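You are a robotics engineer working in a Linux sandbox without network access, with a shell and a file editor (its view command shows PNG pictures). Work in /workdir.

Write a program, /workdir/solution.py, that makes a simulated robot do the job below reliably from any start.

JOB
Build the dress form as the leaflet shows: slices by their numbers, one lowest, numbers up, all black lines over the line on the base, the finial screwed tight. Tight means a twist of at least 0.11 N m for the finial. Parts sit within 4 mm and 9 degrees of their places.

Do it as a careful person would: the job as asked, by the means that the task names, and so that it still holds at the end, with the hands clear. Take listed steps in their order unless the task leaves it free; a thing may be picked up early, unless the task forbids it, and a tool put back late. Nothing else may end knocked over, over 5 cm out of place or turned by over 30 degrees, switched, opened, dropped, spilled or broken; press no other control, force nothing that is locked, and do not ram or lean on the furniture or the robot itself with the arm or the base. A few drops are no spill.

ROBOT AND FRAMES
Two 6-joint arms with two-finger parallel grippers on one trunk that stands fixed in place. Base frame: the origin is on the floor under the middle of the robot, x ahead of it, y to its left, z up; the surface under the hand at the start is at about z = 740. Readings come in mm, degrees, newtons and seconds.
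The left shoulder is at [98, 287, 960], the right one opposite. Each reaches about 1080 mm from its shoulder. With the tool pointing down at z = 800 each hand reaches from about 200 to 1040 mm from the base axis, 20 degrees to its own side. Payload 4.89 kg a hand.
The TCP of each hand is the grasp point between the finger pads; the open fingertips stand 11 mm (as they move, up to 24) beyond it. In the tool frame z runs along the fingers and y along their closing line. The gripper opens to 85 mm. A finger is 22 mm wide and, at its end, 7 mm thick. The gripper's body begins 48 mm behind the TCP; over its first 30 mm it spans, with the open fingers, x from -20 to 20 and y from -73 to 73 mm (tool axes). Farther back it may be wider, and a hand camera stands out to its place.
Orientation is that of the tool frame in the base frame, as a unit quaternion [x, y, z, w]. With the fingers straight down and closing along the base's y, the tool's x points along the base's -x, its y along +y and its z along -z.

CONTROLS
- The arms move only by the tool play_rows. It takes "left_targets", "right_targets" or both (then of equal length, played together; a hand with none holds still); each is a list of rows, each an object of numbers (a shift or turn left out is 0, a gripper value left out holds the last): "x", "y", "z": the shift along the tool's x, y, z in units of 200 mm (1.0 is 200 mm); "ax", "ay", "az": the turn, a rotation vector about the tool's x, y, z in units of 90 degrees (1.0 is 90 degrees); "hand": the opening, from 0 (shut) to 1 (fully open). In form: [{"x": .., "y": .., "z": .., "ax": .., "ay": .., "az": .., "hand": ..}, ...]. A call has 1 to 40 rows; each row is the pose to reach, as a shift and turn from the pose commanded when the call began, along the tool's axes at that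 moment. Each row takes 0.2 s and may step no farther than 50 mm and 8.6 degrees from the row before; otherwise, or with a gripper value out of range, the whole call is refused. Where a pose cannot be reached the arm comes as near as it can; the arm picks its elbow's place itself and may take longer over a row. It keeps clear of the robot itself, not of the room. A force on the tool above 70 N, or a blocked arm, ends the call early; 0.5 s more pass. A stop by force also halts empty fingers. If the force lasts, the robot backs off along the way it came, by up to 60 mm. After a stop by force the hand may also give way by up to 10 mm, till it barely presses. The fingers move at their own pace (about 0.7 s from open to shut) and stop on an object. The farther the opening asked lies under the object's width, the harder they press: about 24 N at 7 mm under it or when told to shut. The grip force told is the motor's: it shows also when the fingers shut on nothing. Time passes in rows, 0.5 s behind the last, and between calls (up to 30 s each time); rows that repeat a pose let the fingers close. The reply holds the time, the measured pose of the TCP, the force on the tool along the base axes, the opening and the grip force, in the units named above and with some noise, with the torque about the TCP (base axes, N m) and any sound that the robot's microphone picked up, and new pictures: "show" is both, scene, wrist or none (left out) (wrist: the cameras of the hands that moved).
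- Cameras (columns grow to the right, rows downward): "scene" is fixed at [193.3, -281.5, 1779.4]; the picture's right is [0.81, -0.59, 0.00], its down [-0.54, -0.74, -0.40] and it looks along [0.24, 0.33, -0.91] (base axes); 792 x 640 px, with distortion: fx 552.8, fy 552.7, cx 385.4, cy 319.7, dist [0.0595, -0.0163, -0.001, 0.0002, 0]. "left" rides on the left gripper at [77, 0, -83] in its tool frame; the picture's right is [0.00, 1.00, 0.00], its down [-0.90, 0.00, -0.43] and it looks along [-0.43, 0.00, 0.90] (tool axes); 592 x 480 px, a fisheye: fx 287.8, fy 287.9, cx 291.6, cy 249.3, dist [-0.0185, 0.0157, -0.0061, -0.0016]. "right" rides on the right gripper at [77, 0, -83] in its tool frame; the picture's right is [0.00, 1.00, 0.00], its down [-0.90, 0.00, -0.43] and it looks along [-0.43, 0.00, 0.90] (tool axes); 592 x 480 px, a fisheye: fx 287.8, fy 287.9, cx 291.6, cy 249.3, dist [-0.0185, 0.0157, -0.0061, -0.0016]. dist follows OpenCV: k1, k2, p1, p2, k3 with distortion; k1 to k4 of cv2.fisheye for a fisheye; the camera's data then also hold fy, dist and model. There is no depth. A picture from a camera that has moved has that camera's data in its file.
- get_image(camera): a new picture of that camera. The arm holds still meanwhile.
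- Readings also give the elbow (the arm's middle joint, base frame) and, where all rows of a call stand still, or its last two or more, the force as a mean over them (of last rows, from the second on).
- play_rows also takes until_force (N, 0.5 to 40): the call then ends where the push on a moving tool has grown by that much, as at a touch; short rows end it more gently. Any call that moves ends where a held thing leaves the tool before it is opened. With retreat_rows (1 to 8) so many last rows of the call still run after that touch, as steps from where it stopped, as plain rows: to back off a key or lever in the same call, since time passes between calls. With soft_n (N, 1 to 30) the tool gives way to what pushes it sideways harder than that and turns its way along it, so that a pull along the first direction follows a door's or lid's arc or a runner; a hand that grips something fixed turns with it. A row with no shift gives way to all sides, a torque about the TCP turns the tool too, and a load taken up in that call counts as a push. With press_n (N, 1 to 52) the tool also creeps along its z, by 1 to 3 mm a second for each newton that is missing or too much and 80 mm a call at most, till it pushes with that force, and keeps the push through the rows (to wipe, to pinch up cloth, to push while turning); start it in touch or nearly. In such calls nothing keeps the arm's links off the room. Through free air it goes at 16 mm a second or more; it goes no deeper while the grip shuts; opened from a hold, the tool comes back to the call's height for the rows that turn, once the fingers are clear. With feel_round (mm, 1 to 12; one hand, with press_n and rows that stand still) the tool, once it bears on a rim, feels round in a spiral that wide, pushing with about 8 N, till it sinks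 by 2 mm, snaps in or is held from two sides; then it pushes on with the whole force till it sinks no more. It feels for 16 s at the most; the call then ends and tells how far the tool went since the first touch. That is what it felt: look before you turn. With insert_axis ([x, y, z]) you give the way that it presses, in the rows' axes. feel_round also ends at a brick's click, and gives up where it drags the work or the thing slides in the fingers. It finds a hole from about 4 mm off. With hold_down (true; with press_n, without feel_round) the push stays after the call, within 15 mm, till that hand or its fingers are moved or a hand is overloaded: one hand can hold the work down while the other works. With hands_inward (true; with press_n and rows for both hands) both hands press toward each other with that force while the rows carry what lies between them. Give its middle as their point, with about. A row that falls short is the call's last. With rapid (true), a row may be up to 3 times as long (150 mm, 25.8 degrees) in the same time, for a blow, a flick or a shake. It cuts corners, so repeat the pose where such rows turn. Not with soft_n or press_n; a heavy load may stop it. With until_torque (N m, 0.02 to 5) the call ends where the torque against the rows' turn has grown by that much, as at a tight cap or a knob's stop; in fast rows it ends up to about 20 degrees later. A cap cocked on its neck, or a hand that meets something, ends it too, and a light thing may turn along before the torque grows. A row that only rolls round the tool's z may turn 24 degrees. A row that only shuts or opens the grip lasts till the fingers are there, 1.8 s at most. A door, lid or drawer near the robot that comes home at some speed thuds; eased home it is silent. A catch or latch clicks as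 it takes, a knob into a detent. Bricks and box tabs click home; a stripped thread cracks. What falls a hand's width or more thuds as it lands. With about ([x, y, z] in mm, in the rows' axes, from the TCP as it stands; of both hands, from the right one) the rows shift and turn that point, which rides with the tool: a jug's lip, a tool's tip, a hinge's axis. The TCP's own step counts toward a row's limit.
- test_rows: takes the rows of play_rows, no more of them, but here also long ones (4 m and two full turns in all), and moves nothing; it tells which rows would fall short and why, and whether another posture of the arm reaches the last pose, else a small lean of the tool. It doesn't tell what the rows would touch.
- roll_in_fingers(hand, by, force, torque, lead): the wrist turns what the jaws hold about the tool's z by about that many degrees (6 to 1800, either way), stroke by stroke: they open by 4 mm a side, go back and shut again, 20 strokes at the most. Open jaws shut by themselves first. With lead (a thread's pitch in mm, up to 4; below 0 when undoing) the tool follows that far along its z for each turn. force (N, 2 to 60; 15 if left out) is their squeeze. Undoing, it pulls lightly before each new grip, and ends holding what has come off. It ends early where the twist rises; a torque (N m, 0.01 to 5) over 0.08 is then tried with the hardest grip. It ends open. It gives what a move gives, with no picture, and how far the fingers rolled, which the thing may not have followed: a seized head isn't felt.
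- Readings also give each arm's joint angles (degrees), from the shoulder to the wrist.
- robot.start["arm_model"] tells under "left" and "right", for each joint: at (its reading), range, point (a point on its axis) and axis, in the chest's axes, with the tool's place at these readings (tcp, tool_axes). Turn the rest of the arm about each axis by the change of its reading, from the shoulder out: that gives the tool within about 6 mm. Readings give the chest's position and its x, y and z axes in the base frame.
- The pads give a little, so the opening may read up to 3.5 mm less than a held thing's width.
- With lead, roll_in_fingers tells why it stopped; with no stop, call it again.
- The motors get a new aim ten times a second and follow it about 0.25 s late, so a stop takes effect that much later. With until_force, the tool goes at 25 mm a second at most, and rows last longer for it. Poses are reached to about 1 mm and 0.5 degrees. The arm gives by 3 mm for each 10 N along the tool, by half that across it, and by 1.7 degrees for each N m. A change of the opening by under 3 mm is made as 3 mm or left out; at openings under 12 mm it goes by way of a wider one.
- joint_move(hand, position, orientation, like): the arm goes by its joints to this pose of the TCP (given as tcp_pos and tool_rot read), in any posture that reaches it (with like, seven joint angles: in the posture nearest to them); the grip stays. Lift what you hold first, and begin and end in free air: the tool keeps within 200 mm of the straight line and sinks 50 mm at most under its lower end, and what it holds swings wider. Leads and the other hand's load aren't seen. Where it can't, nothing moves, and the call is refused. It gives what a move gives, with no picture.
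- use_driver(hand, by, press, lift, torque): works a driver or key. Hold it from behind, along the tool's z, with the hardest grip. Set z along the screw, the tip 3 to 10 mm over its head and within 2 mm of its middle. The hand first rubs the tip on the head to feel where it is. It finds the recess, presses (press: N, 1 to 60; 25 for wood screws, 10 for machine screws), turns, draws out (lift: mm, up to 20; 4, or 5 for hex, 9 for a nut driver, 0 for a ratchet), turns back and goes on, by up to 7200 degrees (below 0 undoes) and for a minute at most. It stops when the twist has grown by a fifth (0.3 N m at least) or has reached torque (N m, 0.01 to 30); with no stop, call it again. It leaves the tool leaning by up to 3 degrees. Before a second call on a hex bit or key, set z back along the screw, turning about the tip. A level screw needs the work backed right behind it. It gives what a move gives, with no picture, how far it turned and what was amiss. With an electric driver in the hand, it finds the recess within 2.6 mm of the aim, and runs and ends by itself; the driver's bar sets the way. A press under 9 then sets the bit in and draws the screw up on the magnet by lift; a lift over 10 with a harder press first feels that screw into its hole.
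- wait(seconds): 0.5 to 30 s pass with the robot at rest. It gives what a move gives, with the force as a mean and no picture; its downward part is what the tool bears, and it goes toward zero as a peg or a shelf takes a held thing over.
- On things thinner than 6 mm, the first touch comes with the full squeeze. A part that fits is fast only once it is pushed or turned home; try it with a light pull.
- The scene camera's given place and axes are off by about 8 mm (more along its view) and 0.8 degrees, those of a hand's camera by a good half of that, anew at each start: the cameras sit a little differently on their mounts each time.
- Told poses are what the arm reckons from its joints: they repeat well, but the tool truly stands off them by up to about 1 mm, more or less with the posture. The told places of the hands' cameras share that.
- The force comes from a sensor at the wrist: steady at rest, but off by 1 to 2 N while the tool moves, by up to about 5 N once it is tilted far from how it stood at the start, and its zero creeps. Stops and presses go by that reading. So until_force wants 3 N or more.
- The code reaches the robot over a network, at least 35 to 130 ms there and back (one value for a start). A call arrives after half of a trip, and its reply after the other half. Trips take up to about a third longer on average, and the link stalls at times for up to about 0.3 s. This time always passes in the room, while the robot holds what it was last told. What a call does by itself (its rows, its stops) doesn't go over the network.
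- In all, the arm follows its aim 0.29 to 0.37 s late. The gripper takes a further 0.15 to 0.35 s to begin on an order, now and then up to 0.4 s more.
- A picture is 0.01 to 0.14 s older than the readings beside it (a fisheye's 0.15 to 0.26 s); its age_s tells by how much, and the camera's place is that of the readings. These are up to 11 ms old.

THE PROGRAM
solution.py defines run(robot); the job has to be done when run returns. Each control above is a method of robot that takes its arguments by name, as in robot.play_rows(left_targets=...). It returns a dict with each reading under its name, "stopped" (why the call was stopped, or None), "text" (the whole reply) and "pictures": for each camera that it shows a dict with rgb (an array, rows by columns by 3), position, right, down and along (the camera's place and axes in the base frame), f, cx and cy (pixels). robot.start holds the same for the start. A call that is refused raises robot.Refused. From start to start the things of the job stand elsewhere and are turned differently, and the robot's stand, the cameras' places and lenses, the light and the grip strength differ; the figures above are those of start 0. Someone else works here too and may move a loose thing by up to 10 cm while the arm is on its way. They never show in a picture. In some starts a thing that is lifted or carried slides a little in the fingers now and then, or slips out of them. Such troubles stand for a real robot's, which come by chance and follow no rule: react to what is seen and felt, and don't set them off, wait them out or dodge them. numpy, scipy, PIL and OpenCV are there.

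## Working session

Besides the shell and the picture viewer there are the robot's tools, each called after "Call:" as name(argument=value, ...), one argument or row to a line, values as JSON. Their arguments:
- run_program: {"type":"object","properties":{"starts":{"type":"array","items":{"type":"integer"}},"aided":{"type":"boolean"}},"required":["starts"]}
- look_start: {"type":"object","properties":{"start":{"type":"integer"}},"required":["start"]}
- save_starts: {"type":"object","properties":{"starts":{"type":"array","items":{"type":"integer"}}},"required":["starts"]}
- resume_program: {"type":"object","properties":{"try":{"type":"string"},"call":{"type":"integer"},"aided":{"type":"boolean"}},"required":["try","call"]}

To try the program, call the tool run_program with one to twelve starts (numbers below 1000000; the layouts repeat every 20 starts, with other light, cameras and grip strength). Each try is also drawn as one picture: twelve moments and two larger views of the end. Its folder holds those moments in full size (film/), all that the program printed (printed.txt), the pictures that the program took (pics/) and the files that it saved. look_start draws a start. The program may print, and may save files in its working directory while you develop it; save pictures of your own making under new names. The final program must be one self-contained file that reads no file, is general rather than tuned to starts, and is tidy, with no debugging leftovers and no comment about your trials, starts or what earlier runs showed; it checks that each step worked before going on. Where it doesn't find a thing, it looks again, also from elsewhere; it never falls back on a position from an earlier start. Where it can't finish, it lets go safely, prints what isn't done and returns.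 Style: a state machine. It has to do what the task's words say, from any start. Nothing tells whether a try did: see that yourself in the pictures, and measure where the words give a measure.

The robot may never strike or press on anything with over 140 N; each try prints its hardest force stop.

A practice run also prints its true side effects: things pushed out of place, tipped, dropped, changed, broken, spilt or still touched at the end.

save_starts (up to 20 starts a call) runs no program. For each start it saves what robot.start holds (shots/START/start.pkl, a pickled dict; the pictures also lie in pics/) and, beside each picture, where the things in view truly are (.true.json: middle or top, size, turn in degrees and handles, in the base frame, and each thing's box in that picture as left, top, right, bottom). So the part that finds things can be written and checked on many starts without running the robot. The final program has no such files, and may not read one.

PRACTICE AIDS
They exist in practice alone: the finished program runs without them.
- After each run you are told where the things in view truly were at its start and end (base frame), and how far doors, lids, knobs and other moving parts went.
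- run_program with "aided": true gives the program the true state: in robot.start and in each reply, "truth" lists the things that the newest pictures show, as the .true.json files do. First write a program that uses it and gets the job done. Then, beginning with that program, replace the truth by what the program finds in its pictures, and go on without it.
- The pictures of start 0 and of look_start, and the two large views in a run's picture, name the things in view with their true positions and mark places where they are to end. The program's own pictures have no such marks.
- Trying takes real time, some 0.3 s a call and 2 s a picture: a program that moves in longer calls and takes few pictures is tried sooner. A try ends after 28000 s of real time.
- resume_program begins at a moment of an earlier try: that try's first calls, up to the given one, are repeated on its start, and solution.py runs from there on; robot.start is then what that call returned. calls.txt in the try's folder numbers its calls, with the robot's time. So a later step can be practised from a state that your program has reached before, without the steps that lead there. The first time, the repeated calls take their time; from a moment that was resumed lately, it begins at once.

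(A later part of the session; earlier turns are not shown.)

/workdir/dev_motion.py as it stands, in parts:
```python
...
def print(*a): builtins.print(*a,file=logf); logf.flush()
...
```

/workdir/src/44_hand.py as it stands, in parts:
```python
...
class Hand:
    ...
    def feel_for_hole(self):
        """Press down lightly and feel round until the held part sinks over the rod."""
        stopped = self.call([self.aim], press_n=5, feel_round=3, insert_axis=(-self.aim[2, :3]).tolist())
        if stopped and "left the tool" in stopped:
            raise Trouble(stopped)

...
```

Call:
run_program(
  starts=[5,6,9,12,13,17,18,19,10,1],
  aided=true,
)

```text
start 5: the program ran to its end; ended at 953 s after 382 calls; force stops 0; side effects: none; picture: runs/011_start5/film.png
truly, at the start (base frame, mm): dress form base middle [432.0, -73.0, 875.0], turned 69.0 degrees; stem ball middle [370.0, -247.0, 762.0], turned -95.0 degrees; pin dish middle [426.0, 226.0, 754.0], turned -93.0 degrees; stem column middle [497.0, 180.0, 765.0], turned 50.0 degrees; hip plate middle [463.0, -245.0, 752.0], turned -124.0 degrees; body slice middle [370.0, -447.0, 754.0], turned -89.0 degrees; body slice middle [270.0, 225.0, 754.0], turned -85.0 degrees; body slice middle [263.0, -247.0, 754.0], turned 105.0 degrees; body slice middle [327.0, 344.0, 754.0], turned 95.0 degrees; body slice middle [490.0, 94.0, 754.0], turned -161.0 degrees; body slice middle [277.0, -478.0, 754.0], turned -83.0 degrees; body slice middle [232.0, 346.0, 754.0], turned 89.0 degrees; body slice middle [370.0, -322.0, 754.0], turned 58.0 degrees; body slice middle [343.0, 226.0, 754.0], turned -91.0 degrees; body slice middle [286.0, -347.0, 754.0], turned -88.0 degrees; body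 slice middle [473.0, 326.0, 754.0], turned 166.0 degrees
truly, at the end (base frame, mm): dress form base middle [431.0, -74.0, 875.0], turned 69.0 degrees; stem ball middle [431.0, -73.0, 774.0], turned -87.0 degrees; pin dish middle [431.0, -73.0, 794.0], turned -97.0 degrees; stem column middle [431.0, -74.0, 808.0], turned 85.0 degrees; hip plate middle [431.0, -74.0, 830.0], turned -112.0 degrees; body slice middle [430.0, -73.0, 841.0], turned 69.0 degrees; body slice middle [429.0, -73.0, 853.0], turned 69.0 degrees; body slice middle [430.0, -73.0, 865.0], turned 69.0 degrees; body slice middle [430.0, -73.0, 877.0], turned 69.0 degrees; body slice middle [432.0, -74.0, 889.0], turned 69.0 degrees; body slice middle [432.0, -74.0, 901.0], turned 69.0 degrees; body slice middle [232.0, 346.0, 754.0], turned 89.0 degrees; body slice middle [370.0, -322.0, 754.0], turned 58.0 degrees; body slice middle [343.0, 226.0, 754.0], turned -91.0 degrees; body slice middle [286.0, -347.0, 754.0], turned -88.0 degrees; body slice middle [473.0, 326.0, 754.0], turned 166.0 degrees
Not done: slice 7, slice 8, slice 9, slice 10, slice 11, slice 12, neck, cap, finial

start 6: the program ran to its end; ended at 1279 s after 599 calls; force stops 0; side effects: none; picture: runs/011_start6/film.png
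truly, at the start (base frame, mm): dress form base middle [716.0, -65.0, 875.0], turned 56.0 degrees; stem ball middle [743.0, -212.0, 762.0], turned 21.0 degrees; pin dish middle [821.0, 227.0, 754.0], turned -30.0 degrees; stem column middle [634.0, 103.0, 765.0], turned -105.0 degrees; hip plate middle [715.0, -273.0, 752.0], turned 178.0 degrees; body slice middle [644.0, -447.0, 754.0], turned -90.0 degrees; body slice middle [565.0, 241.0, 754.0], turned -105.0 degrees; body slice middle [571.0, -245.0, 754.0], turned -97.0 degrees; body slice middle [654.0, 362.0, 754.0], turned -145.0 degrees; body slice middle [730.0, 122.0, 754.0], turned -96.0 degrees; body slice middle [541.0, -471.0, 754.0], turned -65.0 degrees; body slice middle [577.0, 326.0, 754.0], turned -91.0 degrees; body slice middle [655.0, -362.0, 754.0], turned -3.0 degrees; body slice middle [650.0, 224.0, 754.0], turned -93.0 degrees; body slice middle [562.0, -345.0, 754.0], turned -89.0 degrees; body slice middle [750.0, 328.0, 754.0], turned -121.0 degrees
truly, at the end (base frame, mm): dress form base middle [715.0, -65.0, 875.0], turned 55.0 degrees; stem ball middle [716.0, -64.0, 774.0], turned 22.0 degrees; pin dish middle [715.0, -64.0, 794.0], turned -36.0 degrees; stem column middle [716.0, -65.0, 808.0], turned -47.0 degrees; hip plate middle [715.0, -65.0, 830.0], turned -126.0 degrees; body slice middle [714.0, -64.0, 841.0], turned 55.0 degrees; body slice middle [714.0, -64.0, 853.0], turned 54.0 degrees; body slice middle [714.0, -63.0, 864.0], turned 55.0 degrees; body slice middle [715.0, -64.0, 876.0], turned 55.0 degrees; body slice middle [715.0, -65.0, 888.0], turned 55.0 degrees; body slice middle [716.0, -65.0, 900.0], turned 55.0 degrees; body slice middle [716.0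, -65.0, 912.0], turned 54.0 degrees; body slice middle [718.0, -67.0, 924.0], turned 55.0 degrees; body slice middle [719.0, -67.0, 936.0], turned 55.0 degrees; body slice middle [718.0, -67.0, 948.0], turned 56.0 degrees; body slice middle [716.0, -66.0, 960.0], turned 55.0 degrees
Not done: neck, cap, finial

start 9: the program ran to its end; ended at 211 s after 127 calls; force stops 0; side effects: none; picture: runs/011_start9/film.png
truly, at the start (base frame, mm): dress form base middle [670.0, -77.0, 875.0], turned 91.0 degrees; stem ball middle [574.0, -195.0, 762.0], turned 57.0 degrees; pin dish middle [738.0, 285.0, 754.0], turned 27.0 degrees; stem column middle [570.0, 79.0, 765.0], turned 177.0 degrees; hip plate middle [644.0, -271.0, 752.0], turned 17.0 degrees; body slice middle [580.0, -449.0, 754.0], turned -105.0 degrees; body slice middle [475.0, 206.0, 754.0], turned -81.0 degrees; body slice middle [480.0, -240.0, 754.0], turned -95.0 degrees; body slice middle [575.0, 369.0, 753.0], turned -71.0 degrees; body slice middle [632.0, 132.0, 754.0], turned -156.0 degrees; body slice middle [483.0, -484.0, 754.0], turned -12.0 degrees; body slice middle [460.0, 320.0, 754.0], turned 79.0 degrees; body slice middle [554.0, -339.0, 754.0], turned -96.0 degrees; body slice middle [547.0, 213.0, 754.0], turned -86.0 degrees; body slice middle [466.0, -418.0, 754.0], turned -178.0 degrees; body slice middle [674.0, 373.0, 754.0], turned -16.0 degrees
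truly, at the end (base frame, mm): dress form base middle [670.0, -77.0, 875.0], turned 91.0 degrees; stem ball middle [574.0, -195.0, 762.0], turned 57.0 degrees; pin dish middle [738.0, 285.0, 754.0], turned 27.0 degrees; stem column middle [570.0, 79.0, 765.0], turned 177.0 degrees; hip plate middle [644.0, -271.0, 752.0], turned 17.0 degrees; body slice middle [580.0, -449.0, 754.0], turned -105.0 degrees; body slice middle [475.0, 206.0, 754.0], turned -81.0 degrees; body slice middle [480.0, -240.0, 754.0], turned -95.0 degrees; body slice middle [575.0, 369.0, 753.0], turned -71.0 degrees; body slice middle [632.0, 132.0, 754.0], turned -156.0 degrees; body slice middle [483.0, -484.0, 754.0], turned -12.0 degrees; body slice middle [460.0, 320.0, 754.0], turned 79.0 degrees; body slice middle [554.0, -339.0, 754.0], turned -96.0 degrees; body slice middle [547.0, 213.0, 754.0], turned -86.0 degrees; body slice middle [466.0, -418.0, 754.0], turned -178.0 degrees; body slice middle [674.0, 373.0, 754.0], turned -16.0 degrees
Not done: ball, dish, column, plate, slice 1, slice 2, slice 3, slice 4, slice 5, slice 6, slice 7, slice 8, slice 9, slice 10, slice 11, slice 12, neck, cap, finial

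start 12: the program ran to its end; ended at 1176 s after 457 calls; force stops 0; side effects: none; picture: runs/011_start12/film.png
truly, at the start (base frame, mm): dress form base middle [531.0, -79.0, 875.0], turned 95.0 degrees; stem ball middle [603.0, -276.0, 762.0], turned 82.0 degrees; pin dish middle [617.0, 293.0, 754.0], turned 9.0 degrees; stem column middle [659.0, 96.0, 761.0], turned -64.0 degrees; hip plate middle [556.0, -195.0, 752.0], turned 96.0 degrees; body slice middle [458.0, -425.0, 754.0], turned -88.0 degrees; body slice middle [374.0, 213.0, 754.0], turned -88.0 degrees; body slice middle [382.0, -186.0, 754.0], turned 93.0 degrees; body slice middle [458.0, 359.0, 753.0], turned -61.0 degrees; body slice middle [550.0, 79.0, 754.0], turned -140.0 degrees; body slice middle [349.0, -439.0, 754.0], turned -103.0 degrees; body slice middle [374.0, 312.0, 754.0], turned -91.0 degrees; body slice middle [453.0, -254.0, 754.0], turned -81.0 degrees; body slice middle [447.0, 210.0, 754.0], turned -93.0 degrees; body slice middle [373.0, -325.0, 754.0], turned -87.0 degrees; body slice middle [532.0, 307.0, 754.0], turned -93.0 degrees
truly, at the end (base frame, mm): dress form base middle [532.0, -79.0, 875.0], turned 84.0 degrees; pin dish middle [532.0, -80.0, 794.0], turned 16.0 degrees; stem column middle [533.0, -79.0, 808.0], turned -82.0 degrees; body slice middle [530.0, -79.0, 841.0], turned 84.0 degrees; body slice middle [529.0, -79.0, 853.0], turned 85.0 degrees; body slice middle [530.0, -79.0, 864.0], turned 85.0 degrees; body slice middle [531.0, -79.0, 876.0], turned 85.0 degrees; body slice middle [532.0, -79.0, 888.0], turned 85.0 degrees; body slice middle [532.0, -79.0, 900.0], turned 85.0 degrees; body slice middle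 [533.0, -80.0, 912.0], turned 84.0 degrees; body slice middle [535.0, -79.0, 924.0], turned 85.0 degrees; body slice middle [535.0, -80.0, 936.0], turned 85.0 degrees; body slice middle [535.0, -79.0, 948.0], turned 84.0 degrees; body slice middle [533.0, -79.0, 960.0], turned 84.0 degrees; body slice middle [531.0, -79.0, 972.0], turned 85.0 degrees; neck middle [531.0, -79.0, 984.0], turned 119.0 degrees
The dress form is built.

start 13: the program ran to its end; ended at 1514 s after 619 calls; force stops 0; side effects: none; picture: runs/011_start13/film.png
truly, at the start (base frame, mm): dress form base middle [677.0, -21.0, 875.0], turned -98.0 degrees; stem ball middle [654.0, -454.0, 762.0], turned 139.0 degrees; pin dish middle [638.0, 231.0, 754.0], turned -98.0 degrees; stem column middle [584.0, 153.0, 765.0], turned 50.0 degrees; hip plate middle [640.0, -178.0, 752.0], turned 125.0 degrees; body slice middle [558.0, -425.0, 754.0], turned -88.0 degrees; body slice middle [483.0, 244.0, 754.0], turned -91.0 degrees; body slice middle [488.0, -219.0, 754.0], turned 76.0 degrees; body slice middle [559.0, 341.0, 754.0], turned -65.0 degrees; body slice middle [664.0, 142.0, 754.0], turned 105.0 degrees; body slice middle [476.0, -425.0, 754.0], turned -87.0 degrees; body slice middle [468.0, 335.0, 754.0], turned -90.0 degrees; body slice middle [552.0, -325.0, 754.0], turned -96.0 degrees; body slice middle [556.0, 238.0, 754.0], turned -96.0 degrees; body slice middle [452.0, -349.0, 754.0], turned -164.0 degrees; body slice middle [670.0, 358.0, 754.0], turned 3.0 degrees
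truly, at the end (base frame, mm): dress form base middle [677.0, -21.0, 875.0], turned -99.0 degrees; stem ball middle [677.0, -21.0, 774.0], turned 74.0 degrees; pin dish middle [677.0, -21.0, 794.0], turned -85.0 degrees; stem column middle [677.0, -21.0, 808.0], turned 130.0 degrees; hip plate middle [677.0, -21.0, 830.0], turned -100.0 degrees; body slice middle [679.0, -21.0, 841.0], turned -100.0 degrees; body slice middle [679.0, -21.0, 853.0], turned -100.0 degrees; body slice middle [679.0, -21.0, 864.0], turned -100.0 degrees; body slice middle [678.0, -21.0, 876.0], turned -100.0 degrees; body slice middle [677.0, -21.0, 888.0], turned -100.0 degrees; body slice middle [676.0, -20.0, 900.0], turned -100.0 degrees; body slice middle [676.0, -20.0, 912.0], turned -100.0 degrees; body slice middle [674.0, -20.0, 924.0], turned -100.0 degrees; body slice middle [673.0, -20.0, 936.0], turned -100.0 degrees; body slice middle [673.0, -20.0, 948.0], turned -100.0 degrees; body slice middle [676.0, -21.0, 960.0], turned -100.0 degrees
The dress form is built.

start 17: the program ran to its end; ended at 2420 s after 1226 calls; force stops 0; side effects: none; picture: runs/011_start17/film.png
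truly, at the start (base frame, mm): dress form base middle [679.0, -19.0, 875.0], turned -9.0 degrees; stem ball middle [689.0, -149.0, 762.0], turned 153.0 degrees; pin dish middle [807.0, 272.0, 754.0], turned -153.0 degrees; stem column middle [618.0, 107.0, 765.0], turned -59.0 degrees; hip plate middle [711.0, -383.0, 752.0], turned 11.0 degrees; body slice middle [608.0, -375.0, 754.0], turned -88.0 degrees; body slice middle [547.0, 242.0, 754.0], turned -83.0 degrees; body slice middle [523.0, -126.0, 753.0], turned 142.0 degrees; body slice middle [612.0, 402.0, 752.0], turned 146.0 degrees; body slice middle [669.0, 162.0, 754.0], turned 80.0 degrees; body slice middle [502.0, -374.0, 754.0], turned 136.0 degrees; body slice middle [538.0, 341.0, 754.0], turned -86.0 degrees; body slice middle [603.0, -274.0, 754.0], turned -96.0 degrees; body slice middle [619.0, 246.0, 754.0], turned -88.0 degrees; body slice middle [514.0, -278.0, 754.0], turned 127.0 degrees; body slice middle [703.0, 382.0, 754.0], turned -68.0 degrees
truly, at the end (base frame, mm): dress form base middle [679.0, -19.0, 875.0], turned -9.0 degrees; pin dish middle [679.0, -18.0, 794.0], turned -147.0 degrees; body slice middle [680.0, -16.0, 841.0], turned -11.0 degrees; body slice middle [680.0, -17.0, 853.0], turned -9.0 degrees; body slice middle [680.0, -17.0, 864.0], turned -10.0 degrees; body slice middle [680.0, -18.0, 876.0], turned -9.0 degrees; body slice middle [679.0, -19.0, 888.0], turned -10.0 degrees; body slice middle [679.0, -23.0, 936.0], turned -9.0 degrees; body slice middle [679.0, -22.0, 948.0], turned -9.0 degrees; body slice middle [679.0, -20.0, 960.0], turned -9.0 degrees; body slice middle [680.0, -18.0, 972.0], turned -9.0 degrees; neck middle [679.0, -19.0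, 984.0], turned -28.0 degrees; neck collar middle [680.0, -19.0, 996.0], turned 167.0 degrees; finial middle [786.0, -170.0, 762.0], turned 117.0 degrees
Not done: cap, finial

start 18: the program ran to its end; ended at 290 s after 142 calls; force stops 0; side effects: none; picture: runs/011_start18/film.png
truly, at the start (base frame, mm): dress form base middle [436.0, -52.0, 875.0], turned -94.0 degrees; stem ball middle [356.0, -225.0, 762.0], turned -94.0 degrees; pin dish middle [434.0, 210.0, 754.0], turned -101.0 degrees; stem column middle [518.0, 167.0, 765.0], turned 148.0 degrees; hip plate middle [442.0, -191.0, 752.0], turned -100.0 degrees; body slice middle [396.0, -479.0, 752.0], turned -153.0 degrees; body slice middle [265.0, 249.0, 754.0], turned 90.0 degrees; body slice middle [279.0, -225.0, 754.0], turned -96.0 degrees; body slice middle [370.0, 319.0, 754.0], turned -106.0 degrees; body slice middle [415.0, 71.0, 754.0], turned 175.0 degrees; body slice middle [285.0, -456.0, 754.0], turned -122.0 degrees; body slice middle [289.0, 351.0, 754.0], turned 89.0 degrees; body slice middle [353.0, -324.0, 754.0], turned -96.0 degrees; body slice middle [352.0, 221.0, 754.0], turned -99.0 degrees; body slice middle [273.0, -325.0, 754.0], turned -87.0 degrees; body slice middle [488.0, 342.0, 754.0], turned -70.0 degrees
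truly, at the end (base frame, mm): dress form base middle [436.0, -52.0, 875.0], turned -94.0 degrees; stem ball middle [436.0, -52.0, 774.0], turned -133.0 degrees; pin dish middle [434.0, 210.0, 754.0], turned -101.0 degrees; stem column middle [518.0, 167.0, 765.0], turned 148.0 degrees; hip plate middle [442.0, -191.0, 752.0], turned -100.0 degrees; body slice middle [396.0, -479.0, 752.0], turned -153.0 degrees; body slice middle [265.0, 249.0, 754.0], turned 90.0 degrees; body slice middle [279.0, -225.0, 754.0], turned -96.0 degrees; body slice middle [370.0, 319.0, 754.0], turned -106.0 degrees; body slice middle [415.0, 71.0, 754.0], turned 175.0 degrees; body slice middle [285.0, -456.0, 754.0], turned -122.0 degrees; body slice middle [289.0, 351.0, 754.0], turned 89.0 degrees; body slice middle [353.0, -324.0, 754.0], turned -96.0 degrees; body slice middle [352.0, 221.0, 754.0], turned -99.0 degrees; body slice middle [273.0, -325.0, 754.0], turned -87.0 degrees; body slice middle [488.0, 342.0, 754.0], turned -70.0 degrees
Not done: dish, column, plate, slice 1, slice 2, slice 3, slice 4, slice 5, slice 6, slice 7, slice 8, slice 9, slice 10, slice 11, slice 12, neck, cap, finial

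start 19: the program ran to its end; ended at 879 s after 384 calls; force stops 0; side effects: form slice10 is still touched; picture: runs/011_start19/film.png
truly, at the start (base frame, mm): dress form base middle [479.0, -56.0, 875.0], turned 120.0 degrees; stem ball middle [483.0, -241.0, 762.0], turned 9.0 degrees; pin dish middle [530.0, 233.0, 754.0], turned 111.0 degrees; stem column middle [561.0, 100.0, 765.0], turned -36.0 degrees; hip plate middle [469.0, -464.0, 752.0], turned 85.0 degrees; body slice middle [363.0, -482.0, 754.0], turned 84.0 degrees; body slice middle [336.0, 220.0, 754.0], turned -83.0 degrees; body slice middle [325.0, -243.0, 754.0], turned -96.0 degrees; body slice middle [404.0, 349.0, 754.0], turned -11.0 degrees; body slice middle [443.0, 89.0, 754.0], turned 31.0 degrees; body slice middle [286.0, -472.0, 754.0], turned -118.0 degrees; body slice middle [297.0, 327.0, 754.0], turned 166.0 degrees; body slice middle [398.0, -342.0, 754.0], turned -96.0 degrees; body slice middle [409.0, 224.0, 754.0], turned -88.0 degrees; body slice middle [319.0, -343.0, 754.0], turned -87.0 degrees; body slice middle [510.0, 374.0, 754.0], turned -154.0 degrees
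truly, at the end (base frame, mm): dress form base middle [479.0, -55.0, 875.0], turned 120.0 degrees; pin dish middle [480.0, -55.0, 794.0], turned 122.0 degrees; stem column middle [479.0, -55.0, 808.0], turned -61.0 degrees; body slice middle [478.0, -57.0, 841.0], turned 121.0 degrees; body slice middle [478.0, -56.0, 853.0], turned 121.0 degrees; body slice middle [478.0, -57.0, 864.0], turned 121.0 degrees; body slice middle [479.0, -56.0, 876.0], turned 120.0 degrees; body slice middle [479.0, -55.0, 888.0], turned 121.0 degrees; body slice middle [480.0, -55.0, 900.0], turned 121.0 degrees; body slice middle [481.0, -55.0, 912.0], turned 120.0 degrees; body slice middle [482.0, -54.0, 924.0], turned 121.0 degrees; body slice middle [483.0, -53.0, 936.0], turned 120.0 degrees; body slice middle [349.0, -318.0, 1201.0], turned 176.0 degrees; body slice middle [510.0, 374.0, 754.0], turned -154.0 degrees; body slice middle [344.0, 63.0, 751.0], turned 172.0 degrees; neck middle [579.0, 150.0, 755.0], turned 3.0 degrees
Not done: slice 10, slice 11, slice 12, neck, cap, finial

start 10: the program ran to its end; ended at 1682 s after 696 calls; force stops 0; side effects: none; picture: runs/011_start10/film.png
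truly, at the start (base frame, mm): dress form base middle [571.0, -117.0, 875.0], turned -169.0 degrees; stem ball middle [621.0, -296.0, 762.0], turned 105.0 degrees; pin dish middle [649.0, 169.0, 754.0], turned -145.0 degrees; stem column middle [690.0, 24.0, 753.0], turned -73.0 degrees; hip plate middle [471.0, -243.0, 752.0], turned -96.0 degrees; body slice middle [448.0, -511.0, 753.0], turned 54.0 degrees; body slice middle [390.0, 181.0, 754.0], turned -89.0 degrees; body slice middle [379.0, -237.0, 754.0], turned -4.0 degrees; body slice middle [515.0, 285.0, 754.0], turned -179.0 degrees; body slice middle [570.0, 21.0, 753.0], turned -132.0 degrees; body slice middle [339.0, -475.0, 754.0], turned -159.0 degrees; body slice middle [362.0, 290.0, 754.0], turned -106.0 degrees; body slice middle [441.0, -325.0, 754.0], turned -85.0 degrees; body slice middle [462.0, 177.0, 754.0], turned -95.0 degrees; body slice middle [344.0, -356.0, 754.0], turned -44.0 degrees; body slice middle [637.0, 266.0, 754.0], turned 41.0 degrees
truly, at the end (base frame, mm): dress form base middle [564.0, -125.0, 875.0], turned 135.0 degrees; stem ball middle [564.0, -125.0, 774.0], turned 57.0 degrees; pin dish middle [564.0, -125.0, 794.0], turned -57.0 degrees; stem column middle [563.0, -125.0, 808.0], turned 107.0 degrees; hip plate middle [564.0, -125.0, 830.0], turned -45.0 degrees; body slice middle [563.0, -126.0, 841.0], turned 135.0 degrees; body slice middle [563.0, -126.0, 853.0], turned 135.0 degrees; body slice middle [563.0, -126.0, 864.0], turned 135.0 degrees; body slice middle [563.0, -126.0, 876.0], turned 135.0 degrees; body slice middle [564.0, -125.0, 888.0], turned 136.0 degrees; body slice middle [565.0, -124.0, 900.0], turned 135.0 degrees; body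 slice middle [565.0, -124.0, 912.0], turned 135.0 degrees; body slice middle [567.0, -122.0, 924.0], turned 135.0 degrees; body slice middle [567.0, -122.0, 936.0], turned 135.0 degrees; body slice middle [567.0, -122.0, 948.0], turned 135.0 degrees; body slice middle [565.0, -124.0, 960.0], turned 135.0 degrees
The dress form is built.

start 1: the program ran to its end; ended at 2052 s after 953 calls; force stops 0; side effects: form slice8 is still touched; picture: runs/011_start1/film.png
truly, at the start (base frame, mm): dress form base middle [493.0, -96.0, 875.0], turned -58.0 degrees; stem ball middle [395.0, -305.0, 762.0], turned -135.0 degrees; pin dish middle [521.0, 180.0, 754.0], turned 32.0 degrees; stem column middle [554.0, 279.0, 765.0], turned -148.0 degrees; hip plate middle [478.0, -233.0, 750.0], turned -179.0 degrees; body slice middle [436.0, -511.0, 754.0], turned 8.0 degrees; body slice middle [290.0, 150.0, 754.0], turned -85.0 degrees; body slice middle [316.0, -239.0, 752.0], turned 74.0 degrees; body slice middle [380.0, 259.0, 754.0], turned -96.0 degrees; body slice middle [460.0, 87.0, 754.0], turned 23.0 degrees; body slice middle [309.0, -514.0, 754.0], turned -148.0 degrees; body slice middle [302.0, 273.0, 754.0], turned -172.0 degrees; body slice middle [431.0, -424.0, 754.0], turned -115.0 degrees; body slice middle [378.0, 159.0, 754.0], turned -89.0 degrees; body slice middle [319.0, -400.0, 754.0], turned -83.0 degrees; body slice middle [454.0, 319.0, 752.0], turned -66.0 degrees
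truly, at the end (base frame, mm): dress form base middle [493.0, -97.0, 875.0], turned -59.0 degrees; pin dish middle [493.0, -97.0, 794.0], turned 94.0 degrees; stem column middle [493.0, -97.0, 808.0], turned 117.0 degrees; hip plate middle [494.0, -97.0, 830.0], turned 121.0 degrees; body slice middle [495.0, -96.0, 841.0], turned -59.0 degrees; body slice middle [495.0, -96.0, 853.0], turned -59.0 degrees; body slice middle [495.0, -96.0, 865.0], turned -59.0 degrees; body slice middle [494.0, -96.0, 877.0], turned -59.0 degrees; body slice middle [493.0, -97.0, 889.0], turned -59.0 degrees; body slice middle [493.0, -97.0, 901.0], turned -59.0 degrees; body slice middle [492.0, -98.0, 913.0], turned -59.0 degrees; body slice middle [348.0, -321.0, 1203.0], turned -179.0 degrees; body slice middle [378.0, 159.0, 754.0], turned -89.0 degrees; body slice middle [319.0, -400.0, 754.0], turned -83.0 degrees; body slice middle [454.0, 319.0, 752.0], turned -66.0 degrees; body slice middle [355.0, 68.0, 754.0], turned 177.0 degrees
Not done: slice 8, slice 9, slice 10, slice 11, slice 12, neck, cap, finial
```

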